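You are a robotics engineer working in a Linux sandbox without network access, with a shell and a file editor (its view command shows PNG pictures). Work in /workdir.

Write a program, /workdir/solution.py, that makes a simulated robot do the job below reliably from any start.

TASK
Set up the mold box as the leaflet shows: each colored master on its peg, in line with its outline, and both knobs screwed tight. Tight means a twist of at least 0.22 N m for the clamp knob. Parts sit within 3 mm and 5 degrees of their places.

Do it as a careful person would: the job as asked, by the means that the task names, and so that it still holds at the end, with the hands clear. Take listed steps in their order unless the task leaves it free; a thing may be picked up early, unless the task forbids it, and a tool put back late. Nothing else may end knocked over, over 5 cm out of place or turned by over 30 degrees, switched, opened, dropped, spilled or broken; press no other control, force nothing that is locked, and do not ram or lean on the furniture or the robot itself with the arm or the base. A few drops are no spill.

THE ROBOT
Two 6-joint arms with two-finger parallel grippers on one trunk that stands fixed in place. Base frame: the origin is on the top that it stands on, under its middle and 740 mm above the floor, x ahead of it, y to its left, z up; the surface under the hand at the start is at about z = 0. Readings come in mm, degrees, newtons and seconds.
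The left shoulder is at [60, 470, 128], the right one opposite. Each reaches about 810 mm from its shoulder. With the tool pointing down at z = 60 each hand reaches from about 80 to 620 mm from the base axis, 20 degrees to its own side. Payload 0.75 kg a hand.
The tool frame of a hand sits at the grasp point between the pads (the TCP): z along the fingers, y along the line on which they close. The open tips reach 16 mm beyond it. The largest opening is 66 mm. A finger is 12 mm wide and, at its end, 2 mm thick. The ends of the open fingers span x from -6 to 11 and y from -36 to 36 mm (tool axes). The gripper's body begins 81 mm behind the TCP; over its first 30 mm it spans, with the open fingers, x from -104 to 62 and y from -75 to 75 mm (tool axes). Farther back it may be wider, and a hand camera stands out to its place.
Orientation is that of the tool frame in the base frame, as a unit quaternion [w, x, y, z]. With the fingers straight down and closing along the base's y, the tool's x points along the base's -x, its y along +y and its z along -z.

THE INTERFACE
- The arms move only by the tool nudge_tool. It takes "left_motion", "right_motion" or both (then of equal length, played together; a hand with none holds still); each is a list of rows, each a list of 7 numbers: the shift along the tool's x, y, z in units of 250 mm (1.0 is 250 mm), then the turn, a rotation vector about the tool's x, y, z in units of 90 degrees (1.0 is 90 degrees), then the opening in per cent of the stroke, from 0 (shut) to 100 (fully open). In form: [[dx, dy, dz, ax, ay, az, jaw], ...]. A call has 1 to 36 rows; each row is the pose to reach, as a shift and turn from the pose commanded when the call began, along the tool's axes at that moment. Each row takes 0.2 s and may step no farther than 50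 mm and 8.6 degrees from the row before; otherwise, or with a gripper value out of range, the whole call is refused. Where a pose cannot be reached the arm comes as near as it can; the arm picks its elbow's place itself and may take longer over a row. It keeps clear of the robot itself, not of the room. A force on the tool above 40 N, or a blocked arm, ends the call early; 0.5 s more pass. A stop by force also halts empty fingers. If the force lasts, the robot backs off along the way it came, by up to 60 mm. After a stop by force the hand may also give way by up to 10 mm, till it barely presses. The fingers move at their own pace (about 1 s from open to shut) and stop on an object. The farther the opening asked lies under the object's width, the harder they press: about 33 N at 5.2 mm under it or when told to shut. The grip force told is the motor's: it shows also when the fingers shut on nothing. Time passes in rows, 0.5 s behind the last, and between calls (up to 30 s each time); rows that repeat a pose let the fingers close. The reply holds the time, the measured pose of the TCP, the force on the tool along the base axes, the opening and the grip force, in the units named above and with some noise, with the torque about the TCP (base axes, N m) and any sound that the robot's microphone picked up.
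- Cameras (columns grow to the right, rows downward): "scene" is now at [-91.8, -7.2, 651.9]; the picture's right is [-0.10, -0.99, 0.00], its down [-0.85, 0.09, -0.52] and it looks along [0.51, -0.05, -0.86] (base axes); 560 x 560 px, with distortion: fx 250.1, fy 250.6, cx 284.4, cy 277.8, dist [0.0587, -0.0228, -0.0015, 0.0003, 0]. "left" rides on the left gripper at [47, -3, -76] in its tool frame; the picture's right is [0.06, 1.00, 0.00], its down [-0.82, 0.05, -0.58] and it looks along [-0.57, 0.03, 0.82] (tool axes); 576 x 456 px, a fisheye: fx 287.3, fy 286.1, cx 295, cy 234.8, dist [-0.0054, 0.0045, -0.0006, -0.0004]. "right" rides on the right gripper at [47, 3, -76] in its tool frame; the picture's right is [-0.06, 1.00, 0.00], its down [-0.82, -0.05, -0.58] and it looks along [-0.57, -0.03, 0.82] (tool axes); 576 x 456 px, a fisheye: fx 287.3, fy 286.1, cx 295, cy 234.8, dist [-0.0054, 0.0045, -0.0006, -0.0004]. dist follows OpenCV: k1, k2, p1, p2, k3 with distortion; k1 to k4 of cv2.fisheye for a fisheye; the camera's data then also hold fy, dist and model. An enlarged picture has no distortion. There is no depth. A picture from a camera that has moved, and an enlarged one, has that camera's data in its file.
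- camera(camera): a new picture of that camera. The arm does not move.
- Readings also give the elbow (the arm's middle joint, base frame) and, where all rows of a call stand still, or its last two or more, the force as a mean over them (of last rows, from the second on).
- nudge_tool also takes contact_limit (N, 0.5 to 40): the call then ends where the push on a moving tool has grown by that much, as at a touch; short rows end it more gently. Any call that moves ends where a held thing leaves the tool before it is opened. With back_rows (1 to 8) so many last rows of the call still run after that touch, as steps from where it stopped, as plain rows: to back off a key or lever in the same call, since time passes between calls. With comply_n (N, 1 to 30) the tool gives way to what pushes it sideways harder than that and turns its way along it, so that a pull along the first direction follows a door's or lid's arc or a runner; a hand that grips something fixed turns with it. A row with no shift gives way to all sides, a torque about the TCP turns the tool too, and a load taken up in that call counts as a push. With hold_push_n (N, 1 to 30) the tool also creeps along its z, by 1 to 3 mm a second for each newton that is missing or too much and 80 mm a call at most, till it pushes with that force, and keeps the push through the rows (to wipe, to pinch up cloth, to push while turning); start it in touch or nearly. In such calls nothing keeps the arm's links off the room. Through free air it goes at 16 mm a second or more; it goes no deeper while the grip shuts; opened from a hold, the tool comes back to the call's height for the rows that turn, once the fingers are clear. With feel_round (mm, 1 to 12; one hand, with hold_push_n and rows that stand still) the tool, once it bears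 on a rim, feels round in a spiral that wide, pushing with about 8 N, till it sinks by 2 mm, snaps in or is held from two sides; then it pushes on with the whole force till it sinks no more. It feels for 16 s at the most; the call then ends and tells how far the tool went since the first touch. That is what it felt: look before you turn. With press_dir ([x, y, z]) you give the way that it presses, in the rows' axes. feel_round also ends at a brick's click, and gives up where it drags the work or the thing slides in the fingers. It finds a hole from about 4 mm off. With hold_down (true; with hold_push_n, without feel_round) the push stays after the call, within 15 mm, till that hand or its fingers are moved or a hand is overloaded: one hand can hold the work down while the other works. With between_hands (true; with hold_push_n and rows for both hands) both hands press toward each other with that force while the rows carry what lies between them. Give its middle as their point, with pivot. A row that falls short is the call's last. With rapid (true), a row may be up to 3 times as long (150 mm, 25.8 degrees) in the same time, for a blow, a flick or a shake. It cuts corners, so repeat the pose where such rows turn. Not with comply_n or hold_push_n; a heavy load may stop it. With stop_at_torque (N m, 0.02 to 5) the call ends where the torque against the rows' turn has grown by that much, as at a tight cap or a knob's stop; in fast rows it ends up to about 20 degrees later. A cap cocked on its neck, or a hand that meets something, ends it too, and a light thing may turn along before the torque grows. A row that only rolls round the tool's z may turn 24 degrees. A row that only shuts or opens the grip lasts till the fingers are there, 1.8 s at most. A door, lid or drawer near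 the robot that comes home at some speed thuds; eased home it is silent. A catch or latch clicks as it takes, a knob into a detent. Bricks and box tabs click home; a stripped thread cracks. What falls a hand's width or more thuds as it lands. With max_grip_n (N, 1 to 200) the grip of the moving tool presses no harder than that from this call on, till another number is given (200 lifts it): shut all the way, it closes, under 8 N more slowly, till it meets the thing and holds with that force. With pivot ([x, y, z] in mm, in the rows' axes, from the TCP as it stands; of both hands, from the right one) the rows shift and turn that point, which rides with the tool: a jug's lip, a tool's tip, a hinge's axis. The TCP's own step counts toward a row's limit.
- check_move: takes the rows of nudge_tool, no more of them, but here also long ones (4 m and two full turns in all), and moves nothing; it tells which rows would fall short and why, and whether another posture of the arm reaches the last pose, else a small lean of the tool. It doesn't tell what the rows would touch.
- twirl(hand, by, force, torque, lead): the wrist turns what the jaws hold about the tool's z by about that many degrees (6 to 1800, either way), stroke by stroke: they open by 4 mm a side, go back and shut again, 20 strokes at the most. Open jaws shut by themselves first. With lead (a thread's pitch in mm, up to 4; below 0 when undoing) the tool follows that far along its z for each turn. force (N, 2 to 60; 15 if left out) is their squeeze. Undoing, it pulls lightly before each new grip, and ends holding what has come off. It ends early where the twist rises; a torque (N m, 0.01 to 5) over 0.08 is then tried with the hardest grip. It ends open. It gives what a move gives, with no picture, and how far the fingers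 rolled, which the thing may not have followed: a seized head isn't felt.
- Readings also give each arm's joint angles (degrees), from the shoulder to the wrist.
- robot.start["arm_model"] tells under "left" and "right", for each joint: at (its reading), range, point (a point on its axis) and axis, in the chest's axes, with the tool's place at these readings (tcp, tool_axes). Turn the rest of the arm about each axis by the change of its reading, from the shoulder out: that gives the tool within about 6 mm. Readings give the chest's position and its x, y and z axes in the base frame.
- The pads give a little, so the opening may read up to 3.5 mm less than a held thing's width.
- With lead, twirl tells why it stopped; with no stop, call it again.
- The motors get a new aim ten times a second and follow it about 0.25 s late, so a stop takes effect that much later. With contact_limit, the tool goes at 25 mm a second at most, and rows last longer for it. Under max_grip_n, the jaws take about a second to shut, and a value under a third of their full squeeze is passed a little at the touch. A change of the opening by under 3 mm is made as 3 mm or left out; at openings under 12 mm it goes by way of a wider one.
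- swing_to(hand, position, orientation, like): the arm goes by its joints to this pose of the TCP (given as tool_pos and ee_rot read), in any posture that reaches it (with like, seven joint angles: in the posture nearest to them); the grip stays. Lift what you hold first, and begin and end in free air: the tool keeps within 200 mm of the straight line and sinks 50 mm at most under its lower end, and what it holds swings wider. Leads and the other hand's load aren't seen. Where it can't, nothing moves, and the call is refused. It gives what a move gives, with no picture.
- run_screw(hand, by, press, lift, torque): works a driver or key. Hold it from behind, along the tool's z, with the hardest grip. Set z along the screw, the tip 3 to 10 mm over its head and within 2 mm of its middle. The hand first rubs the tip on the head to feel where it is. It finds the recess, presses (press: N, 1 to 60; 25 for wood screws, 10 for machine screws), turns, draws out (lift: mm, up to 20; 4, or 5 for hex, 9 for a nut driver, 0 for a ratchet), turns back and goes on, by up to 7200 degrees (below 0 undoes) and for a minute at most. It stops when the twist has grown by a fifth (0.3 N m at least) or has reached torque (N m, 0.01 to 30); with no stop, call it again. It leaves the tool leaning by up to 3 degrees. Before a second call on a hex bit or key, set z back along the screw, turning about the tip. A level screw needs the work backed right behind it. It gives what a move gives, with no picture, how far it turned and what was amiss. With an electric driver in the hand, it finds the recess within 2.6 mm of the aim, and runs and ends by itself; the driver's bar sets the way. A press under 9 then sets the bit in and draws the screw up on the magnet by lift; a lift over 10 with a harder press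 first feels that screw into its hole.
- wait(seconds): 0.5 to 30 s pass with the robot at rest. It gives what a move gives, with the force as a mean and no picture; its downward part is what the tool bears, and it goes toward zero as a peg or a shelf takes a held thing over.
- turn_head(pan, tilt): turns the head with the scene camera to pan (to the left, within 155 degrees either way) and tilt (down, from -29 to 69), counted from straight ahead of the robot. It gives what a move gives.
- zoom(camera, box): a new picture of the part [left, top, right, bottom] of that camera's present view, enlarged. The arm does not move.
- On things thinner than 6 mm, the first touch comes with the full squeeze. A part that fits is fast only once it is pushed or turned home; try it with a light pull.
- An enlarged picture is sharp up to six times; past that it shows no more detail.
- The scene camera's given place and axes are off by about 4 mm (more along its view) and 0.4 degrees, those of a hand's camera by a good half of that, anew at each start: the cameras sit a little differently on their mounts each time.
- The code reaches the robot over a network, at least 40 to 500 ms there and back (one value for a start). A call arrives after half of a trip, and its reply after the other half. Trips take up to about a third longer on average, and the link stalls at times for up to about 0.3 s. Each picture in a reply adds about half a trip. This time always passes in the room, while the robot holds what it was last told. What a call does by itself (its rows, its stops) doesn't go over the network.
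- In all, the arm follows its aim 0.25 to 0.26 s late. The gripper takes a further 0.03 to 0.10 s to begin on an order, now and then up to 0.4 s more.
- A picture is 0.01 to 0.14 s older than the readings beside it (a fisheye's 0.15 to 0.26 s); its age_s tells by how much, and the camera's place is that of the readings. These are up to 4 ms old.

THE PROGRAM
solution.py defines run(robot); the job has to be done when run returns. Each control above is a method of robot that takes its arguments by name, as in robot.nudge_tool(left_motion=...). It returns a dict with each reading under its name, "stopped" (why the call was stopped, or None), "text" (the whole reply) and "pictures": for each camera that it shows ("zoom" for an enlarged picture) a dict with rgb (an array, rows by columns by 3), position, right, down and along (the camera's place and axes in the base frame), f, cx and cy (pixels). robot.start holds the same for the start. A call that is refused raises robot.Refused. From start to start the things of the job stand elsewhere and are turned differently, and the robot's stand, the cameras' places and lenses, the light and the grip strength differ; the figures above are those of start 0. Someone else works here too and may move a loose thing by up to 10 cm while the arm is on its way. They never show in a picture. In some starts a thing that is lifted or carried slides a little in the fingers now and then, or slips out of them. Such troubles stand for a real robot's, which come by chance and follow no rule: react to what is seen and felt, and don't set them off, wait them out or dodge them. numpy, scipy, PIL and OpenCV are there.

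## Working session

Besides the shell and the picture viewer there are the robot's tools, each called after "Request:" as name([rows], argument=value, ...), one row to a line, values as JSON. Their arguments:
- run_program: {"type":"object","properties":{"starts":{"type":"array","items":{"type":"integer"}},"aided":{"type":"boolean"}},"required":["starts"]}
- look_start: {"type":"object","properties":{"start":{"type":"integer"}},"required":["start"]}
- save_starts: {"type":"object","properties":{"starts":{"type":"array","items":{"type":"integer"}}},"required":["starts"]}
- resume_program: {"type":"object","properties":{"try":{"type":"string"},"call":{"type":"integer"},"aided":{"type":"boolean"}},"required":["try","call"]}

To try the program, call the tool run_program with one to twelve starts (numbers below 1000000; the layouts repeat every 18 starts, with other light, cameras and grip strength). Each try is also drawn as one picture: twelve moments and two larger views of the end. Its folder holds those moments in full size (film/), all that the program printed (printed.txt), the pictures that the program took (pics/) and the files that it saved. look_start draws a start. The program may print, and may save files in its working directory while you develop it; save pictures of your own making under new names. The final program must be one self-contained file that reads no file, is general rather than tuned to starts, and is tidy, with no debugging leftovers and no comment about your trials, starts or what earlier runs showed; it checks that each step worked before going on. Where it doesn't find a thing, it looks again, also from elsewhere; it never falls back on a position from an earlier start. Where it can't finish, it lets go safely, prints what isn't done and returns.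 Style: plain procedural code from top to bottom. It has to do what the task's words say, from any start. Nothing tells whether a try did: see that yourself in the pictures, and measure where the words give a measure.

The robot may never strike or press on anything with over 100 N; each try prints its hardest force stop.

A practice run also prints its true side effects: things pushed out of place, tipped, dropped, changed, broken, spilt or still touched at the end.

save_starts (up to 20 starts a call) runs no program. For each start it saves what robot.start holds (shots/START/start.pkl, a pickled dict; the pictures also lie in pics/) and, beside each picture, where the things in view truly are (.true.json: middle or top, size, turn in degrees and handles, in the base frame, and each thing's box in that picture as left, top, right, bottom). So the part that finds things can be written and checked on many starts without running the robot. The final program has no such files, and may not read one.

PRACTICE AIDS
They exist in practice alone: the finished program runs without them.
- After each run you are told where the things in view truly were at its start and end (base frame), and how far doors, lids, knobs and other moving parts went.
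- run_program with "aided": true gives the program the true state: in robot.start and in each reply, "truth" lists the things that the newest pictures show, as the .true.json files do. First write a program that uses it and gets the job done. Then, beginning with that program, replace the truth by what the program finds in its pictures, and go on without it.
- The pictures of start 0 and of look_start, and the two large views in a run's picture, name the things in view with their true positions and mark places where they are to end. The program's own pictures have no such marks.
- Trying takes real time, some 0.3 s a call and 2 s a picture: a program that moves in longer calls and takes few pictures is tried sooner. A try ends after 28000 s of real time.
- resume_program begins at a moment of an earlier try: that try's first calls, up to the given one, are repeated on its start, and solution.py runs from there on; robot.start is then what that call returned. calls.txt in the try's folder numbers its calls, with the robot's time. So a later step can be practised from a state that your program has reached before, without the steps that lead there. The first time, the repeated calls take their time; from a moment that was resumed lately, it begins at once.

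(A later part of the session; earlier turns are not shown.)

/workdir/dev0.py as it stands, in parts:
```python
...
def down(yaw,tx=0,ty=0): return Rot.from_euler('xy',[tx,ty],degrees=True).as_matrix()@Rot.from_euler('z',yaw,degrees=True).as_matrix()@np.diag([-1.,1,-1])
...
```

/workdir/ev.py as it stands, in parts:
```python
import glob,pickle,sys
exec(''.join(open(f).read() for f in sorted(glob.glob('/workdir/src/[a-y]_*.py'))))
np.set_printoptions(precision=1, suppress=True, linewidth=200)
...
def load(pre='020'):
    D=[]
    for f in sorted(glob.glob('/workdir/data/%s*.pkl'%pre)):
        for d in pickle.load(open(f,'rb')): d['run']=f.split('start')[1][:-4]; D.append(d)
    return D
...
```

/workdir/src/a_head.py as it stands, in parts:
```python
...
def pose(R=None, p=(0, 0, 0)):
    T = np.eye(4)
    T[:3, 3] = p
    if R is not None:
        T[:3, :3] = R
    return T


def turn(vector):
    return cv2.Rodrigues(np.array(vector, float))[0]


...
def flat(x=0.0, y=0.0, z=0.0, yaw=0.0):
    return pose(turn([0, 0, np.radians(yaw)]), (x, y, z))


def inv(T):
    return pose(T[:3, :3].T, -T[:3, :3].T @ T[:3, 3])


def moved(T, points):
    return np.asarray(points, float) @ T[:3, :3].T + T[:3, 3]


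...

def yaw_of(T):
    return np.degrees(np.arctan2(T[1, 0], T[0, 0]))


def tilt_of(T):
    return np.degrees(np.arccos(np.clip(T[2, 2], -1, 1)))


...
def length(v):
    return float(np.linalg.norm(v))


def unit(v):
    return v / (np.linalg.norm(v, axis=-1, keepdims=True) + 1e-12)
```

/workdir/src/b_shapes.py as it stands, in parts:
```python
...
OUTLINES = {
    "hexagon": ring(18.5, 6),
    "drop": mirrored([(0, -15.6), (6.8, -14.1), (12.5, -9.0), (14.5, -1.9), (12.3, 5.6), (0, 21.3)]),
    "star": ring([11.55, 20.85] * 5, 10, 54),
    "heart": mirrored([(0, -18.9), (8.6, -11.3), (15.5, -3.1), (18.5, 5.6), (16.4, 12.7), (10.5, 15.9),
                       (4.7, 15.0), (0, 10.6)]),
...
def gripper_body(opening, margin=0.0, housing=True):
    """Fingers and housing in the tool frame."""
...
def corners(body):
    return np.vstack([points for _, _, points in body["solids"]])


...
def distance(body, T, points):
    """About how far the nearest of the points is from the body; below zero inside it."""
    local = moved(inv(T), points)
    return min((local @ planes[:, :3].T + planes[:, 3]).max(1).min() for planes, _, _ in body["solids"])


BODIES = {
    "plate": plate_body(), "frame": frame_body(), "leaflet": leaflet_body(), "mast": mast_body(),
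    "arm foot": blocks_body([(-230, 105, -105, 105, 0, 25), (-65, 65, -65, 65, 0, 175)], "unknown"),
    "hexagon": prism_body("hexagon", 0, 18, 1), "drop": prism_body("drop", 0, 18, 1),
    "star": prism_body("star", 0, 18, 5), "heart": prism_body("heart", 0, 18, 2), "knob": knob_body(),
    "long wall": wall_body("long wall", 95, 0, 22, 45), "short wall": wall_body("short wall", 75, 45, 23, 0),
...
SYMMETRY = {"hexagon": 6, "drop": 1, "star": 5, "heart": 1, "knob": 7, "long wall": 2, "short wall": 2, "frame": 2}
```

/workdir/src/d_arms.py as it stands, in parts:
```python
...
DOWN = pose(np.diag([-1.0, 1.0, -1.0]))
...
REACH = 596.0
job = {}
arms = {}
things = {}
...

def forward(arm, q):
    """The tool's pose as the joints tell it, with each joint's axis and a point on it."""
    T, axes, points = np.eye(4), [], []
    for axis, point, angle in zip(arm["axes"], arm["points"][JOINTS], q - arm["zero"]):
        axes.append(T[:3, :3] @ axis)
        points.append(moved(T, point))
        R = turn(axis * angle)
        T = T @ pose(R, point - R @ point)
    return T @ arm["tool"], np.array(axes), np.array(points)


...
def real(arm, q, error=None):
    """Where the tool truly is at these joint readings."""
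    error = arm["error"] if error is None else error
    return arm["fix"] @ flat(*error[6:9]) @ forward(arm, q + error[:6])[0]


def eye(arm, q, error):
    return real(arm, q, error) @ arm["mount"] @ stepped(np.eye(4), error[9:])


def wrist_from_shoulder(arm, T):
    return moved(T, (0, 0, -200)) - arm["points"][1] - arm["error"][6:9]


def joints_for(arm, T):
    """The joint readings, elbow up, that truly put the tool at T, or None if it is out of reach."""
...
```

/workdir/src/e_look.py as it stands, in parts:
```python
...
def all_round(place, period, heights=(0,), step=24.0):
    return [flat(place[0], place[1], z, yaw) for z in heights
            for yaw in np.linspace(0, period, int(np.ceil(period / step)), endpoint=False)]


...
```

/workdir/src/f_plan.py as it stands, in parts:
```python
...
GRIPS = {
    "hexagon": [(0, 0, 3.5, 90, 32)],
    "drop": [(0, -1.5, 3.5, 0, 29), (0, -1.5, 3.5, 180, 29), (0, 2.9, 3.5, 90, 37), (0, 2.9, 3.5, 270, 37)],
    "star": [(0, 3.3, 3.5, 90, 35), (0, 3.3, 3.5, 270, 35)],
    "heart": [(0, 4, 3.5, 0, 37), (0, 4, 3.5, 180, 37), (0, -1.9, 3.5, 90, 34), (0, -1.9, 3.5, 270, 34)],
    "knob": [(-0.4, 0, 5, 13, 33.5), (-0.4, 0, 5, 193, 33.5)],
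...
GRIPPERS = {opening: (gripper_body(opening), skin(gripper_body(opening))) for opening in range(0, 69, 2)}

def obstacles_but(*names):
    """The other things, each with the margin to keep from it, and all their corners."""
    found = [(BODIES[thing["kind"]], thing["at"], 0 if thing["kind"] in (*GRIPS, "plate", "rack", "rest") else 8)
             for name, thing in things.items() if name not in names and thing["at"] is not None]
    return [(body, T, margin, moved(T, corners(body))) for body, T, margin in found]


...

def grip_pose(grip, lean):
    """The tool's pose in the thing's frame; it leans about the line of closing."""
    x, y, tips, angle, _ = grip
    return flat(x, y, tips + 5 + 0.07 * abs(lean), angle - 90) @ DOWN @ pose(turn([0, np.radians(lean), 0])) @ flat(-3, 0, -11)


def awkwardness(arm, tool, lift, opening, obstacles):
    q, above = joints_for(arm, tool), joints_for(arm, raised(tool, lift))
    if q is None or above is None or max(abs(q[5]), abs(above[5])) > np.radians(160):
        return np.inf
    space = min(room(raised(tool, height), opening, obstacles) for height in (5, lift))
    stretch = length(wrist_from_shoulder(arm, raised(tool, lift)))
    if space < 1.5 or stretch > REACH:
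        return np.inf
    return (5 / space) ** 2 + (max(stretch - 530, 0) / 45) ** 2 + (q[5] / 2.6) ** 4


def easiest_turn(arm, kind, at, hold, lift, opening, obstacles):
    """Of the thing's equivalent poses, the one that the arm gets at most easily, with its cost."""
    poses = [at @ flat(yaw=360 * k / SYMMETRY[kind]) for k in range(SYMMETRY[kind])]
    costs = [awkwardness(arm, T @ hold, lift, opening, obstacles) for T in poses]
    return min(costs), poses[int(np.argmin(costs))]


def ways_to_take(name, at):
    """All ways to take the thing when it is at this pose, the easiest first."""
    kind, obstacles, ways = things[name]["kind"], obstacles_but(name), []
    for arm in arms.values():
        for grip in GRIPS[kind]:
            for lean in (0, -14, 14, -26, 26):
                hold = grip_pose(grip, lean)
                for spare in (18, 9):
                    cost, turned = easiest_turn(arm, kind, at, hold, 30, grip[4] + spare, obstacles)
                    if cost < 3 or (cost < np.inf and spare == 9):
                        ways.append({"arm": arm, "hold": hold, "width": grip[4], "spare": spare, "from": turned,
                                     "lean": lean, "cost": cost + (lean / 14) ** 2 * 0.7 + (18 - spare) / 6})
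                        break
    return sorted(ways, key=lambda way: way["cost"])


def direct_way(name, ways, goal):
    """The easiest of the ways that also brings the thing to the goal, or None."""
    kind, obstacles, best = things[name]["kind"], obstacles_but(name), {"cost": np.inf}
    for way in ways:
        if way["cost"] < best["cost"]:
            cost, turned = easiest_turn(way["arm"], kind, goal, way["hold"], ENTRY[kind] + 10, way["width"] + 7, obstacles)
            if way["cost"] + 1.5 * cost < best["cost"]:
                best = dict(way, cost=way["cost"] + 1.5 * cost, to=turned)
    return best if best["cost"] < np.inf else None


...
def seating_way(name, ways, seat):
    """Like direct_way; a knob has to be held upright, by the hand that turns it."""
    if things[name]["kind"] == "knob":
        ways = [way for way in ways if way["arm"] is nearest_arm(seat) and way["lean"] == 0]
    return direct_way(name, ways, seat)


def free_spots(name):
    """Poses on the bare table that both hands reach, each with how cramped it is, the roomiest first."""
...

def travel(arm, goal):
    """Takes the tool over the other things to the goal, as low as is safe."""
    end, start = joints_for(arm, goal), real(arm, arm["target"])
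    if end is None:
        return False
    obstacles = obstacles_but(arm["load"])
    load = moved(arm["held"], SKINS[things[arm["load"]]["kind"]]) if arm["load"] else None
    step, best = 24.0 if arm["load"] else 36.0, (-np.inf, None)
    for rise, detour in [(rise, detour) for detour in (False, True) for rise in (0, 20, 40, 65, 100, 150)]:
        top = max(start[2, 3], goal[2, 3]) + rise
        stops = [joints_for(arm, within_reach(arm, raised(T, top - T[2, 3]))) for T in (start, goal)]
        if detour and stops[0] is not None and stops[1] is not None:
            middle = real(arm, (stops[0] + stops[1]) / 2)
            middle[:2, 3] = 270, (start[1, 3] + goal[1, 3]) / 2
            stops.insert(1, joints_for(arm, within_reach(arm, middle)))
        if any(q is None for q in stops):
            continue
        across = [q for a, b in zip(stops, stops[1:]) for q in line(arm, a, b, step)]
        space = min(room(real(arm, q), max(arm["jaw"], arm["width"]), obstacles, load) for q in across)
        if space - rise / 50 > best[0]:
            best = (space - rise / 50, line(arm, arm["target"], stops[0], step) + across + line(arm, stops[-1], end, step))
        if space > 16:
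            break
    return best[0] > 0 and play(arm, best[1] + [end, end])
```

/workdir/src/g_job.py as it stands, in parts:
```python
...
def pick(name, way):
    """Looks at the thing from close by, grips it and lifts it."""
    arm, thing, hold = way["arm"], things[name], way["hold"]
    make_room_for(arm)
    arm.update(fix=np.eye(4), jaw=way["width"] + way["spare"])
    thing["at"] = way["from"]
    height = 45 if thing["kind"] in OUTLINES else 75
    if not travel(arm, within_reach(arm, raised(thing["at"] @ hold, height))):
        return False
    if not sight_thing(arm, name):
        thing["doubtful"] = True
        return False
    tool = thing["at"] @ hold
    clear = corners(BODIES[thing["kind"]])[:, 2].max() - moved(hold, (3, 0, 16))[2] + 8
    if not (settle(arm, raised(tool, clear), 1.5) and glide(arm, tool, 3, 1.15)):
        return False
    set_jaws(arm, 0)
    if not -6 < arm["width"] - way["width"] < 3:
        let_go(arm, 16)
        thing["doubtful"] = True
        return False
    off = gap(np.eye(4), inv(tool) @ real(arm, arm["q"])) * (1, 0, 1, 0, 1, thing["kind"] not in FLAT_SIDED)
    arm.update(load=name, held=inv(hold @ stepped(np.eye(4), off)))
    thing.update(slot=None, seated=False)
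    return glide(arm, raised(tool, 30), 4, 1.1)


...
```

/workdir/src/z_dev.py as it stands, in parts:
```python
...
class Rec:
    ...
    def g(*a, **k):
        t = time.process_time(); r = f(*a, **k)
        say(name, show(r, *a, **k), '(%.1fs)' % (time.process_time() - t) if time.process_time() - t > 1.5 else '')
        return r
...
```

View /workdir/pics/a.png

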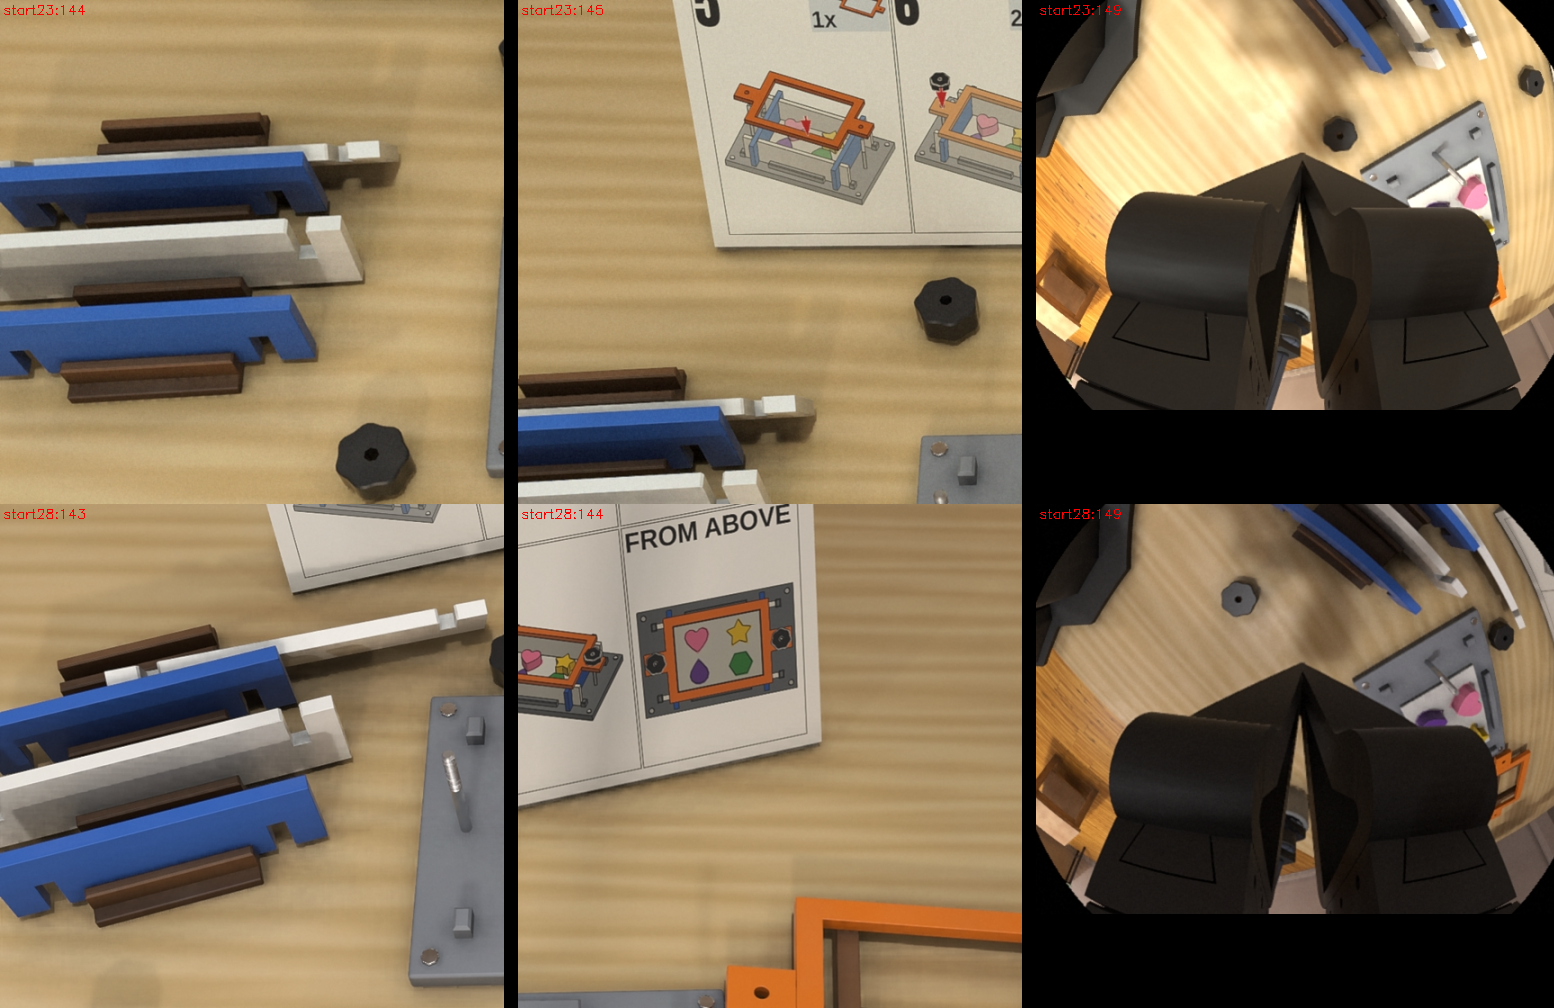

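```bash
cd /workdir; cp -r src src_021; python - <<'EOF'
def sub(f,a,b):
    s=open('/workdir/src/'+f).read(); assert s.count(a)==1,(f,a,s.count(a)); open('/workdir/src/'+f,'w').write(s.replace(a,b))
def cut(f,a,b,new):
    s=open('/workdir/src/'+f).read(); i=s.index(a); j=s.index(b,i) if b else len(s); open('/workdir/src/'+f,'w').write(s[:i]+new+s[j:])

sub('a_head.py','''def inv(T):''','''def tipped(roll=0.0, pitch=0.0, about=(0, 0, 0)):
    """A turn about the x and y axes through a point."""
    return flat(*about) @ pose(turn(np.radians([0, pitch, 0])) @ turn(np.radians([roll, 0, 0]))) @ inv(flat(*about))


def inv(T):''')
sub('a_head.py','''def yaw_of(T):''','''def backed(tool, way):
    """The tool's pose drawn back, as nearly upward as it can go without moving along its line of closing."""
    closing = tool[:3, 1]
    return flat(*way * unit((0, 0, 1) - closing[2] * closing - 0.02 * tool[:3, 2])) @ tool


def yaw_of(T):''')
sub('d_arms.py','''def forward(arm, q):''','''def other_arm(arm):
    return next(other for other in arms.values() if other is not arm)


def forward(arm, q):''')

cut('f_plan.py','def obstacles_but','def direct_way','''def grip_pose(grip, lean):
    """The tool's pose in the thing's frame; it leans about the line of closing."""
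    x, y, tips, angle, _ = grip
    return flat(x, y, tips + 5 + 0.07 * abs(lean), angle - 90) @ DOWN @ tipped(pitch=lean) @ flat(-3, 0, -11)


def holds_of(grips, leans=(0, -14, 14, -26, 26), cost=0.0, turned=np.eye(4)):
    return [{"hold": turned @ grip_pose(grip, lean), "width": grip[4], "cost": cost + 0.7 * (lean / 14) ** 2}
            for grip in grips for lean in leans]


def rescue_holds(kind):
    """Holds for a thing that is hemmed in, lies on its side or is upside down."""
    ends = corners(BODIES[kind])
    half, height = ends[:, 0].max(), ends[:, 2].max()
    holds = holds_of(GRIPS[kind], (0, -14, 14, -26, 26, -40, 40))
    if kind == "frame":
        return holds + holds_of([(x, 57.4, 0.5, 90, 14) for x in (-45, 45)] + [(77.4, y, 0.5, 0, 14) for y in (-33, 33)], cost=3)
    if kind in OUTLINES:
        for angle in range(0, 360 // SYMMETRY[kind], 20):
            holds += holds_of([(0, 0, -3, 90, height)], (0,), 3, flat(0, 0, height / 2, angle) @ tipped(90))
        return holds + holds_of(GRIPS[kind], (-40, 40), 0, tipped(pitch=180, about=(0, 0, height / 2)))
    for x in (-24, -half + 35, -half + 8):
        holds += holds_of([(x, 0, 26, 90, 8)], cost=(x / 45) ** 2) + holds_of([(x, 0, 35, 90, 8)], cost=2 + (x / 45) ** 2)
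    for x in (-half + 35, -22, 22, half - 35):
        holds += holds_of([(x, 0, -3.5, 90, height)], (0, -14, 14), 3 + (x / 45) ** 2, flat(z=height / 2) @ tipped(90))
    return holds + holds_of(GRIPS[kind], (-26, 26), 3, tipped(180, about=(0, 0, height / 2)))


def obstacle(body, T, margin):
    return body, T, margin, moved(T, corners(body))


def obstacles_but(*names):
    """The other things, each with the margin to keep from it."""
    return [obstacle(BODIES[thing["kind"]], thing["at"], 0 if thing["kind"] in (*GRIPS, "plate", "rack", "rest") else 8)
            for name, thing in things.items() if name not in names and thing["at"] is not None]


def room(tool, opening, obstacles, load=None):
    """How near the gripper, with the points of its load, comes to the table and the obstacles; 40 mm at most."""
    gripper, points = GRIPPERS[2 * int(np.ceil(opening / 2))]
    points = moved(tool, points if load is None else np.vstack([points, load]))
    low, high, nearest, tips = points.min(0) - 48, points.max(0) + 48, min(40.0, 3 * points[:, 2].min()), []
    for body, T, margin, ends in obstacles:
        if (ends.max(0) > low).all() and (ends.min(0) < high).all():
            nearest = min(nearest, distance(body, T, points) - margin)
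            tips.append(ends)
    return min(nearest, distance(gripper, tool, np.vstack(tips))) if tips else nearest


def awkwardness(arm, tool, lift, opening, obstacles):
    """A cost for working at this pose: for little room, a stretched arm, and a wrist near its limits or straight."""
    if tool[2, 2] > -0.35:
        return np.inf
    q, above = joints_for(arm, tool), joints_for(arm, backed(tool, lift))
    if q is None or above is None or max(abs(q[5]), abs(above[5])) > np.radians(160) or min(q[4], above[4]) < 0.3:
        return np.inf
    space = min(room(backed(tool, way), opening, obstacles) for way in (5, lift))
    stretch = length(wrist_from_shoulder(arm, backed(tool, lift)))
    if space < 1.5 or stretch > REACH:
        return np.inf
    return (5 / space) ** 2 + (max(stretch - 530, 0) / 45) ** 2 + (q[5] / 2.6) ** 4 + (0.45 / q[4]) ** 4


def turns_of(kind, at):
    """The poses that look the same as this one."""
    return [at @ flat(yaw=360 * k / SYMMETRY[kind]) for k in range(SYMMETRY[kind])]


def easiest_turn(arm, kind, at, hold, lift, opening, obstacles):
    """Of the thing's equivalent poses, the one that the arm gets at most easily, with its cost."""
    poses = turns_of(kind, at)
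    costs = [awkwardness(arm, T @ hold, lift, opening, obstacles) for T in poses]
    return min(costs), poses[int(np.argmin(costs))]


def ways_to_take(name, at, holds=None):
    """All ways to take the thing when it is at this pose, the easiest first."""
    kind, obstacles, ways = things[name]["kind"], obstacles_but(name), []
    for arm in arms.values():
        for way in holds or holds_of(GRIPS[kind]):
            for spare in (18, 9):
                cost, turned = easiest_turn(arm, kind, at, way["hold"], 30, way["width"] + spare, obstacles)
                if cost < 3 or (cost < np.inf and spare == 9):
                    ways.append(dict(way, arm=arm, spare=spare, start=turned, cost=way["cost"] + cost + (18 - spare) / 6))
                    break
    return sorted(ways, key=lambda way: way["cost"])


''')
sub('f_plan.py','and way["lean"] == 0]','and tilt_of(way["hold"] @ DOWN) < 1]')
sub('f_plan.py','''def travel(arm, goal):''','''def handover_way(giver):
    """How the other hand can take over what this one holds, by a usual grip and low over a free place; or None."""
    name, first, best = giver["load"], inv(giver["held"]), {"cost": np.inf}
    kind, obstacles, places = things[name]["kind"], obstacles_but(name), []
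    for _, spot in free_spots(name):
        if len(places) < 5 and all(length(spot[:3, 3] - place) > 70 for place in places):
            places.append(spot[:3, 3])
    middle, hand = corners(BODIES[kind]).mean(0), gripper_body(giver["width"])
    for way, turned in [(way, turned) for way in holds_of(GRIPS[kind]) for turned in turns_of(kind, np.eye(4))]:
        second, opening = turned @ way["hold"], way["width"] + 18
        apart = room(flat(z=500) @ second, opening, [obstacle(hand, flat(z=500) @ first, 0)])
        if apart < 3 or way["cost"] + (10 / apart) ** 2 > best["cost"]:
            continue
        up = -unit(first[:3, 2] + second[:3, 2])
        level = pose(turn(unit(np.cross(up, (0, 0, 1))) * np.arccos(up[2]))) @ flat(*-middle)
        for at in [T @ level for place in places for T in all_round(place, 360, (90, 150), 30)]:
            cost = way["cost"] + (10 / apart) ** 2 + at[2, 3] / 100 + awkwardness(giver, at @ first, 70, 60, obstacles)
            if cost < best["cost"]:
                cost += awkwardness(other_arm(giver), at @ second, 70, opening, obstacles)
            if cost < best["cost"]:
                best = dict(way, hold=second, arm=other_arm(giver), spare=18, start=at, cost=cost)
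    return best if best["cost"] < np.inf else None


def travel(arm, goal):''')
sub('f_plan.py','''    obstacles = obstacles_but(arm["load"])
''','''    other = other_arm(arm)
    obstacles = obstacles_but(arm["load"]) + [obstacle(gripper_body(other["width"]), real(other, other["q"]), 0)]
''')
s=open('/workdir/src/g_job.py').read().replace('way["from"]','way["start"]'); open('/workdir/src/g_job.py','w').write(s)
EOF
python - <<'EOF'
import pickle,numpy as np
s,L=pickle.load(open('/workdir/runs/021_start39/log.pkl','rb')); print(s['arm_model']['left']['range'])
EOF
cat > t34.py <<'EOF'
exec(open('ev.py').read())
import time
def state(run,tag):
    n,j,a,t=pickle.load(open(f'/workdir/runs/{run}/state_{tag}.pkl','rb')); job.update(j); arms.update(a); things.clear(); things.update(t)
    for arm in arms.values(): arm['fix']=np.eye(4)
def info(w): return None if w is None else (w['arm']['hand'],round(w['cost'],1),w['hold'][:3,3].round(),w['hold'][:3,2].round(1),w['spare'])
if __name__=='__main__':
  state('021_start42','longwall1')
  for name,at in (('short wall 2',flat(123,-2,0,-88)@flat(0,22.5,4)@tipped(90)),('short wall 2',flat(123,-2,0,-88)@flat(0,-22.5,4)@tipped(-90)),('knob 1',flat(400,150,17,20)@tipped(90)),('knob 1',flat(400,150,18.8,20)@tipped(180))):
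    things[name]['at']=at; t=time.time(); kind=things[name]['kind']
    ways=ways_to_take(name,at,rescue_holds(kind)); print(name,len(ways),[info(w) for w in ways[:1]],'%.1fs'%(time.time()-t))
    if not ways: continue
    w=ways[0]; g=w['arm']; g.update(load=name,held=inv(w['hold']),width=w['width']); t=time.time()
    h=handover_way(g); print('  ',info(h),'%.1fs'%(time.time()-t))
    if h: print('  ',h['start'][:3,3],np.degrees(joints_for(g,h['start']@w['hold'])),np.degrees(joints_for(h['arm'],h['start']@h['hold'])))
    g['load']=None
EOF
python t34.py
```

```text
[[-175.0, 175.0], [-104.0, 70.0], [0.0, 0.0], [2.0, 178.0], [-175.0, 175.0], [-105.0, 126.0], [-175.0, 175.0]]
short wall 2 12 [('right', np.float64(3.4), array([ 25., -12.,  22.]), array([ 0.,  1., -0.]), 18)] 0.2s
   ('left', np.float64(1.7), array([-19.,   0.,  35.]), array([ 0.,  0., -1.]), 18) 1.1s
   [400.  -17.9  72.1] [41.4 31.7 81.4 46.8 44.9 13.1] [45.1 26.9 89.1 50.4 40.1 11.2]
short wall 2 12 [('left', np.float64(3.4), array([-19., -12.,  22.]), array([ 0.,  1., -0.]), 18)] 0.2s
   ('right', np.float64(1.6), array([19., -0., 35.]), array([ 0.,  0., -1.]), 18) 1.2s
   [124.5  99.   72.1] [ 97.7   0.8 128.6 -59.5  49.2  17.2] [67.5 36.3 73.2 45.8 71.2 -8.4]
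knob 1 5 [('left', np.float64(3.4), array([11., -8.,  9.]), array([-0.6,  0.8, -0. ]), 18)] 0.2s
   ('right', np.float64(1.6), array([ 2., -2., 21.]), array([ 0.,  0., -1.]), 18) 2.1s
   [ 74.6 126.4  81.7] [107.9  -6.4 137.  -63.4  42.   13.7] [ 77.1  32.4  79.6  46.8  48.6 -78.1]
knob 1 5 [('left', np.float64(5.8), array([ 3.,  9., -0.]), array([-0.1, -0.6,  0.8]), 18)] 0.2s
   ('right', np.float64(3.8), array([ 6.,  0., 21.]), array([-0.2, -0. , -1. ]), 18) 3.9s
   [ 74.6 130.   86.9] [117.9   2.6 145.3 -94.3  60.1 123.9] [ 71.9  35.2  89.4  84.1  52.7 -53.4]
```

```bash
cd /workdir; ls; wc -l src/*.py; cat src/a_head.py src/b_shapes.py
```

```text
PP.pkl
__pycache__
_main.py
build.sh
data
dev0.py
embed.py
empty.py
ev.py
geo.py
grab.py
kin.py
m.py
main1.py
main2.py
main3.py
main3_knobs.py
main4.py
mont.py
pic.py
pics
plateobs.pkl
plates.pkl
plot.py
pobs.pkl
refit.py
replay.py
runs
shots
solution.py
src
src_021
src_old
start0
summ.py
t1.py
t10.py
t11.py
t12.py
t13.py
t14.py
t15.py
t16.py
t17.py
t18.py
t19.py
t2.py
t20.py
t21.py
t22.py
t23.py
t24.py
t25.py
t26.py
t27.py
t28.py
t29.py
t3.py
t30.py
t31.py
t32.py
t33.py
t34.py
t4.py
t5.py
t6.py
t7.py
t8.py
t9.py
tr.sh
util.py
   80 src/a_head.py
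  229 src/b_shapes.py
  204 src/c_vision.py
  194 src/d_arms.py
  182 src/e_look.py
  210 src/f_plan.py
  303 src/g_job.py
   96 src/h_knobs.py
   97 src/i_run.py
   83 src/z_dev.py
 1678 total
import cv2
import numpy as np
from scipy.ndimage import gaussian_filter1d
from scipy.spatial import ConvexHull
from scipy.spatial.transform import Rotation


# ---------------------------------------------------------------- poses (4 x 4, mm)

def pose(R=None, p=(0, 0, 0)):
    T = np.eye(4)
    T[:3, 3] = p
    if R is not None:
        T[:3, :3] = R
    return T


def turn(vector):
    return cv2.Rodrigues(np.array(vector, float))[0]


def turn_of(R):
    return Rotation.from_matrix(R[:3, :3]).as_rotvec()


def flat(x=0.0, y=0.0, z=0.0, yaw=0.0):
    return pose(turn([0, 0, np.radians(yaw)]), (x, y, z))


def tipped(roll=0.0, pitch=0.0, about=(0, 0, 0)):
    """A turn about the x and y axes through a point."""
    return flat(*about) @ pose(turn(np.radians([0, pitch, 0])) @ turn(np.radians([roll, 0, 0]))) @ inv(flat(*about))


def inv(T):
    return pose(T[:3, :3].T, -T[:3, :3].T @ T[:3, 3])


def moved(T, points):
    return np.asarray(points, float) @ T[:3, :3].T + T[:3, 3]


def raised(T, height):
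    return flat(z=height) @ T


def backed(tool, way):
    """The tool's pose drawn back, as nearly upward as it can go without moving along its line of closing."""
    closing = tool[:3, 1]
    return flat(*way * unit((0, 0, 1) - closing[2] * closing - 0.02 * tool[:3, 2])) @ tool


def yaw_of(T):
    return np.degrees(np.arctan2(T[1, 0], T[0, 0]))


def tilt_of(T):
    return np.degrees(np.arccos(np.clip(T[2, 2], -1, 1)))


def wrap(angle, period=360.0):
    return (angle + period / 2) % period - period / 2


def gap(T, goal):
    """Shift and turn (base axes, about T's origin) that take T to the goal."""
    return np.r_[goal[:3, 3] - T[:3, 3], turn_of(goal[:3, :3] @ T[:3, :3].T)]


def stepped(T, step):
    return pose(turn(step[3:]) @ T[:3, :3], T[:3, 3] + step[:3])


def length(v):
    return float(np.linalg.norm(v))


def unit(v):
    return v / (np.linalg.norm(v, axis=-1, keepdims=True) + 1e-12)


# ---------------------------------------------------------------- shapes of the things

COLOURS = {
    "table": (190, 165, 115), "plate": (115, 122, 128), "floor": (205, 208, 200),
    "long wall": (210, 210, 203), "short wall": (50, 100, 195), "frame": (210, 110, 30),
    "wood": (75, 52, 40), "knob": (50, 50, 52), "heart": (215, 115, 150), "star": (205, 170, 30),
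    "drop": (100, 55, 150), "hexagon": (45, 125, 55), "paper": (190, 190, 180), "hole": (20, 18, 18),
    "unknown": (np.nan,) * 3,
}
PEGS = {"hexagon": (34, -25), "drop": (-34, -27), "star": (34, 22), "heart": (-34, 24)}
STUDS = (-102.2, 102.2)
PLATE_LEVEL = 2.0


def ring(radius, n, start=0.0):
    a = np.radians(start + np.arange(n) * 360 / n)
    return np.c_[np.cos(a), np.sin(a)] * np.reshape(radius, (-1, 1))


def rectangle(x0, x1, y0, y1):
    return np.array([(x0, y0), (x1, y0), (x1, y1), (x0, y1)], float)


def mirrored(half):
    """A closed outline from its right half, listed from the bottom to the top."""
    half = np.array(half, float)
    return np.vstack([half, half[-2:0:-1] * (-1, 1)])


def at_height(outline, z):
    return np.c_[outline, np.full(len(outline), float(z))]


def new_body(shiny=False):
    """Of two faces of a shiny body, either may look the brighter."""
    return {"solids": [], "edges": [], "inks": [], "shiny": shiny}


def add_solid(body, points, colour):
    planes = np.unique(ConvexHull(points).equations.round(5), axis=0)
    body["solids"].append((planes, np.array(COLOURS[colour], float), np.array(points, float)))


def add_block(body, outline, z0, z1, colour):
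    add_solid(body, np.vstack([at_height(outline, z0), at_height(outline, z1)]), colour)


def add_edges(body, starts, ends, ink="unknown"):
    """Edges to fit; with an ink they are printed lines."""
    body["edges"] += list(zip(starts, ends))
    body["inks"] += [COLOURS[ink]] * len(starts)


def add_loop(body, points, ink="unknown"):
    add_edges(body, points, np.roll(points, -1, axis=0), ink)


def add_prism_edges(body, one, other):
    add_loop(body, one)
    add_loop(body, other)
    add_edges(body, one, other)


def add_bar(body, one, other, colour):
    add_solid(body, np.vstack([one, other]), colour)
    add_prism_edges(body, one, other)


OUTLINES = {
    "hexagon": ring(18.5, 6),
    "drop": mirrored([(0, -15.6), (6.8, -14.1), (12.5, -9.0), (14.5, -1.9), (12.3, 5.6), (0, 21.3)]),
    "star": ring([11.55, 20.85] * 5, 10, 54),
    "heart": mirrored([(0, -18.9), (8.6, -11.3), (15.5, -3.1), (18.5, 5.6), (16.4, 12.7), (10.5, 15.9),
                       (4.7, 15.0), (0, 10.6)]),
    "knob": ring([15.55, 16.25, 17.0, 16.25] * 7, 28, 13.1),
}


def plate_body():
    body = new_body()
    for outline, z0, z1, colour in ((rectangle(-125, 125, -80, 80), 0, 10, "plate"),
                                    (rectangle(-70, 70, -50, 50), 10, 16, "floor")):
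        add_bar(body, at_height(outline, z0), at_height(outline, z1), colour)
    for side in (1, -1):
        rail = rectangle(59 * side, 68.1 * side, 10, 19.2)
        add_bar(body, *(np.c_[np.full(4, x), rail] for x in (-50, 50)), "plate")
        for end in (1, -1):
            stop = rectangle(95.9 * end, 104.2 * end, 48.7 * side, 60.1 * side)
            add_bar(body, at_height(stop, 10), at_height(stop, 19.1), "plate")
    for x in STUDS:
        add_block(body, ring(3.3, 6) + (x, 0), 10, 77, "unknown")
    for kind, peg in PEGS.items():
        add_loop(body, at_height(OUTLINES[kind] * 1.05 + peg, 17.1), kind)
        add_block(body, ring(5.3, 6) + peg, 16, 25, "unknown")
    return body


def prism_body(kind, z0, z1, sectors):
    body, outline = new_body(shiny=kind in PEGS), OUTLINES[kind]
    for part in np.array_split(np.arange(len(outline)), sectors):
        piece = outline[np.append(part, part[-1] + 1) % len(outline)]
        add_block(body, np.vstack([piece, (0, 0)]), z0, z1, kind)
    add_prism_edges(body, at_height(outline, z0), at_height(outline, z1))
    return body


def knob_body():
    """A lobed head on a hub, with a hole through both."""
    body = prism_body("knob", 6, 18.7, 7)
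    add_block(body, ring(10, 8), 0, 6, "knob")
    add_block(body, ring(3.4, 7, 38.8), 18, 18.8, "hole")
    add_loop(body, at_height(ring(3.4, 7, 38.8), 18.8))
    return body


def wall_body(kind, half, back, slot_end, open_side):
    """A wall along x; its two slots reach from the open side's height to slot_end."""
    body, inner, outer = new_body(), half - 25, half - 16
    for x0, x1, z in ((-half, -outer, open_side), (-inner, inner, open_side), (outer, half, open_side),
                      (-half, half, slot_end)):
        add_block(body, rectangle(x0, x1, -4, 4), back, z, kind)
    face = np.array([(half, back), (half, open_side), (outer, open_side), (outer, slot_end),
                     (inner, slot_end), (inner, open_side)], float)
    face = np.vstack([face, face[::-1] * (-1, 1)])
    add_prism_edges(body, *(np.insert(face, 1, y, axis=1) for y in (-4, 4)))
    return body


def frame_body():
    body = new_body()
    for side in (1, -1):
        add_block(body, rectangle(-84.4, 84.4, 50.4 * side, 64.4 * side), 0, 8, "frame")
        add_block(body, rectangle(70.4 * side, 84.4 * side, -64.4, 64.4), 0, 8, "frame")
        add_block(body, rectangle(70.4 * side, 119.5 * side, -16, 16), 0, 8, "frame")
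    end = np.array([(84.4, -64.4), (84.4, -16), (119.5, -16), (119.5, 16), (84.4, 16), (84.4, 64.4)])
    for outline in (np.vstack([end, -end]), rectangle(-70.4, 70.4, -50.4, 50.4)):
        add_prism_edges(body, at_height(outline, 0), at_height(outline, 8))
    return body


def blocks_body(blocks, colour):
    body = new_body()
    for *sides, z0, z1 in blocks:
        add_block(body, rectangle(*sides), z0, z1, colour)
    return body


def leaflet_body():
    """The leaning sheet; the origin is the middle of its lower edge, y points behind it."""
    body = new_body()
    sheet = np.array([(-210, 0, 2), (210, 0, 2), (210, 136, 265), (-210, 136, 265)], float)
    add_solid(body, np.vstack([sheet, sheet + (0, 4, -2)]), "paper")
    low = np.vstack([sheet[3] * 0.35 + sheet[0] * 0.65, sheet[:2], sheet[2] * 0.35 + sheet[1] * 0.65])
    add_edges(body, low[:-1], low[1:])
    return body


def mast_body():
    body = new_body()
    add_block(body, ring(48, 8), 0, 15, "unknown")
    add_solid(body, np.vstack([at_height(ring(28, 8), 0), at_height(ring(28, 8) - (110, 0), 560)]), "unknown")
    return body


def gripper_body(opening, margin=0.0, housing=True):
    """Fingers and housing in the tool frame."""
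    body = blocks_body([(-104, 62, -75, 75, -111, -81), (-55, 75, -45, 45, -200, -111)] if housing else [], "unknown")
    for side in (1, -1):
        cuts = [at_height(rectangle(x0 - margin, x1 + margin, side * (opening - margin) / 2,
                                    side * (opening / 2 + thick + margin)), z + margin)
                for x0, x1, thick, z in ((-1, 9.5, 2, 16), (-18, 22, 12, -31), (-25, 29, 28, -46), (-28, 29, 40, -81))]
        add_solid(body, np.vstack(cuts[:2]), "unknown")
        add_solid(body, np.vstack(cuts[1:]), "unknown")
    return body


def joined(parts):
    """One body made of several (body, pose)."""
    whole = new_body()
    for body, T in parts:
        whole["solids"] += [(planes @ inv(T), colour, moved(T, points)) for planes, colour, points in body["solids"]]
        whole["edges"] += [tuple(moved(T, edge)) for edge in body["edges"]]
        whole["inks"] += body["inks"]
    return whole


def top_only(body):
    top = corners(body)[:, 2].max()
    edges = [(start, end) for start, end in body["edges"] if start[2] == end[2] == top]
    return dict(body, edges=edges, inks=body["inks"][:len(edges)])


def corners(body):
    return np.vstack([points for _, _, points in body["solids"]])


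def skin(body, spacing=9.0):
    """Points spread along the edges and diagonals of the body's faces."""
    spread = []
    for _, _, points in body["solids"]:
        triangles = ConvexHull(points).simplices
        for a, b in points[np.unique(np.sort(np.stack([triangles, np.roll(triangles, 1, 1)], -1).reshape(-1, 2)), axis=0)]:
            spread.append(np.linspace(a, b, 2 + int(length(b - a) / spacing)))
    spread = np.vstack(spread)
    return spread[np.unique(np.round(spread / 3), axis=0, return_index=True)[1]]


def distance(body, T, points):
    """About how far the nearest of the points is from the body; below zero inside it."""
    local = moved(inv(T), points)
    return min((local @ planes[:, :3].T + planes[:, 3]).max(1).min() for planes, _, _ in body["solids"])


BODIES = {
    "plate": plate_body(), "frame": frame_body(), "leaflet": leaflet_body(), "mast": mast_body(),
    "arm foot": blocks_body([(-230, 105, -105, 105, 0, 25), (-65, 65, -65, 65, 0, 175)], "unknown"),
    "hexagon": prism_body("hexagon", 0, 18, 1), "drop": prism_body("drop", 0, 18, 1),
    "star": prism_body("star", 0, 18, 5), "heart": prism_body("heart", 0, 18, 2), "knob": knob_body(),
    "long wall": wall_body("long wall", 95, 0, 22, 45), "short wall": wall_body("short wall", 75, 45, 23, 0),
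    "rack": blocks_body([(-40, 40, -81, 81, 0, 6)] + [(-40, 40, y - 10, y + 10, 0, 18) for y in (-63, -21, 21, 63)],
                        "wood"),
    "rest": blocks_body([(-62, -50, -68, 68, 0, 14), (50, 62, -68, 68, 0, 14), (-56, 56, -8, 8, 0, 6)], "wood"),
}
# of a master that stands on something only the top outline shows clearly
STANDING = dict(BODIES, **{kind: top_only(BODIES[kind]) for kind in PEGS})
SYMMETRY = {"hexagon": 6, "drop": 1, "star": 5, "heart": 1, "knob": 7, "long wall": 2, "short wall": 2, "frame": 2}
```

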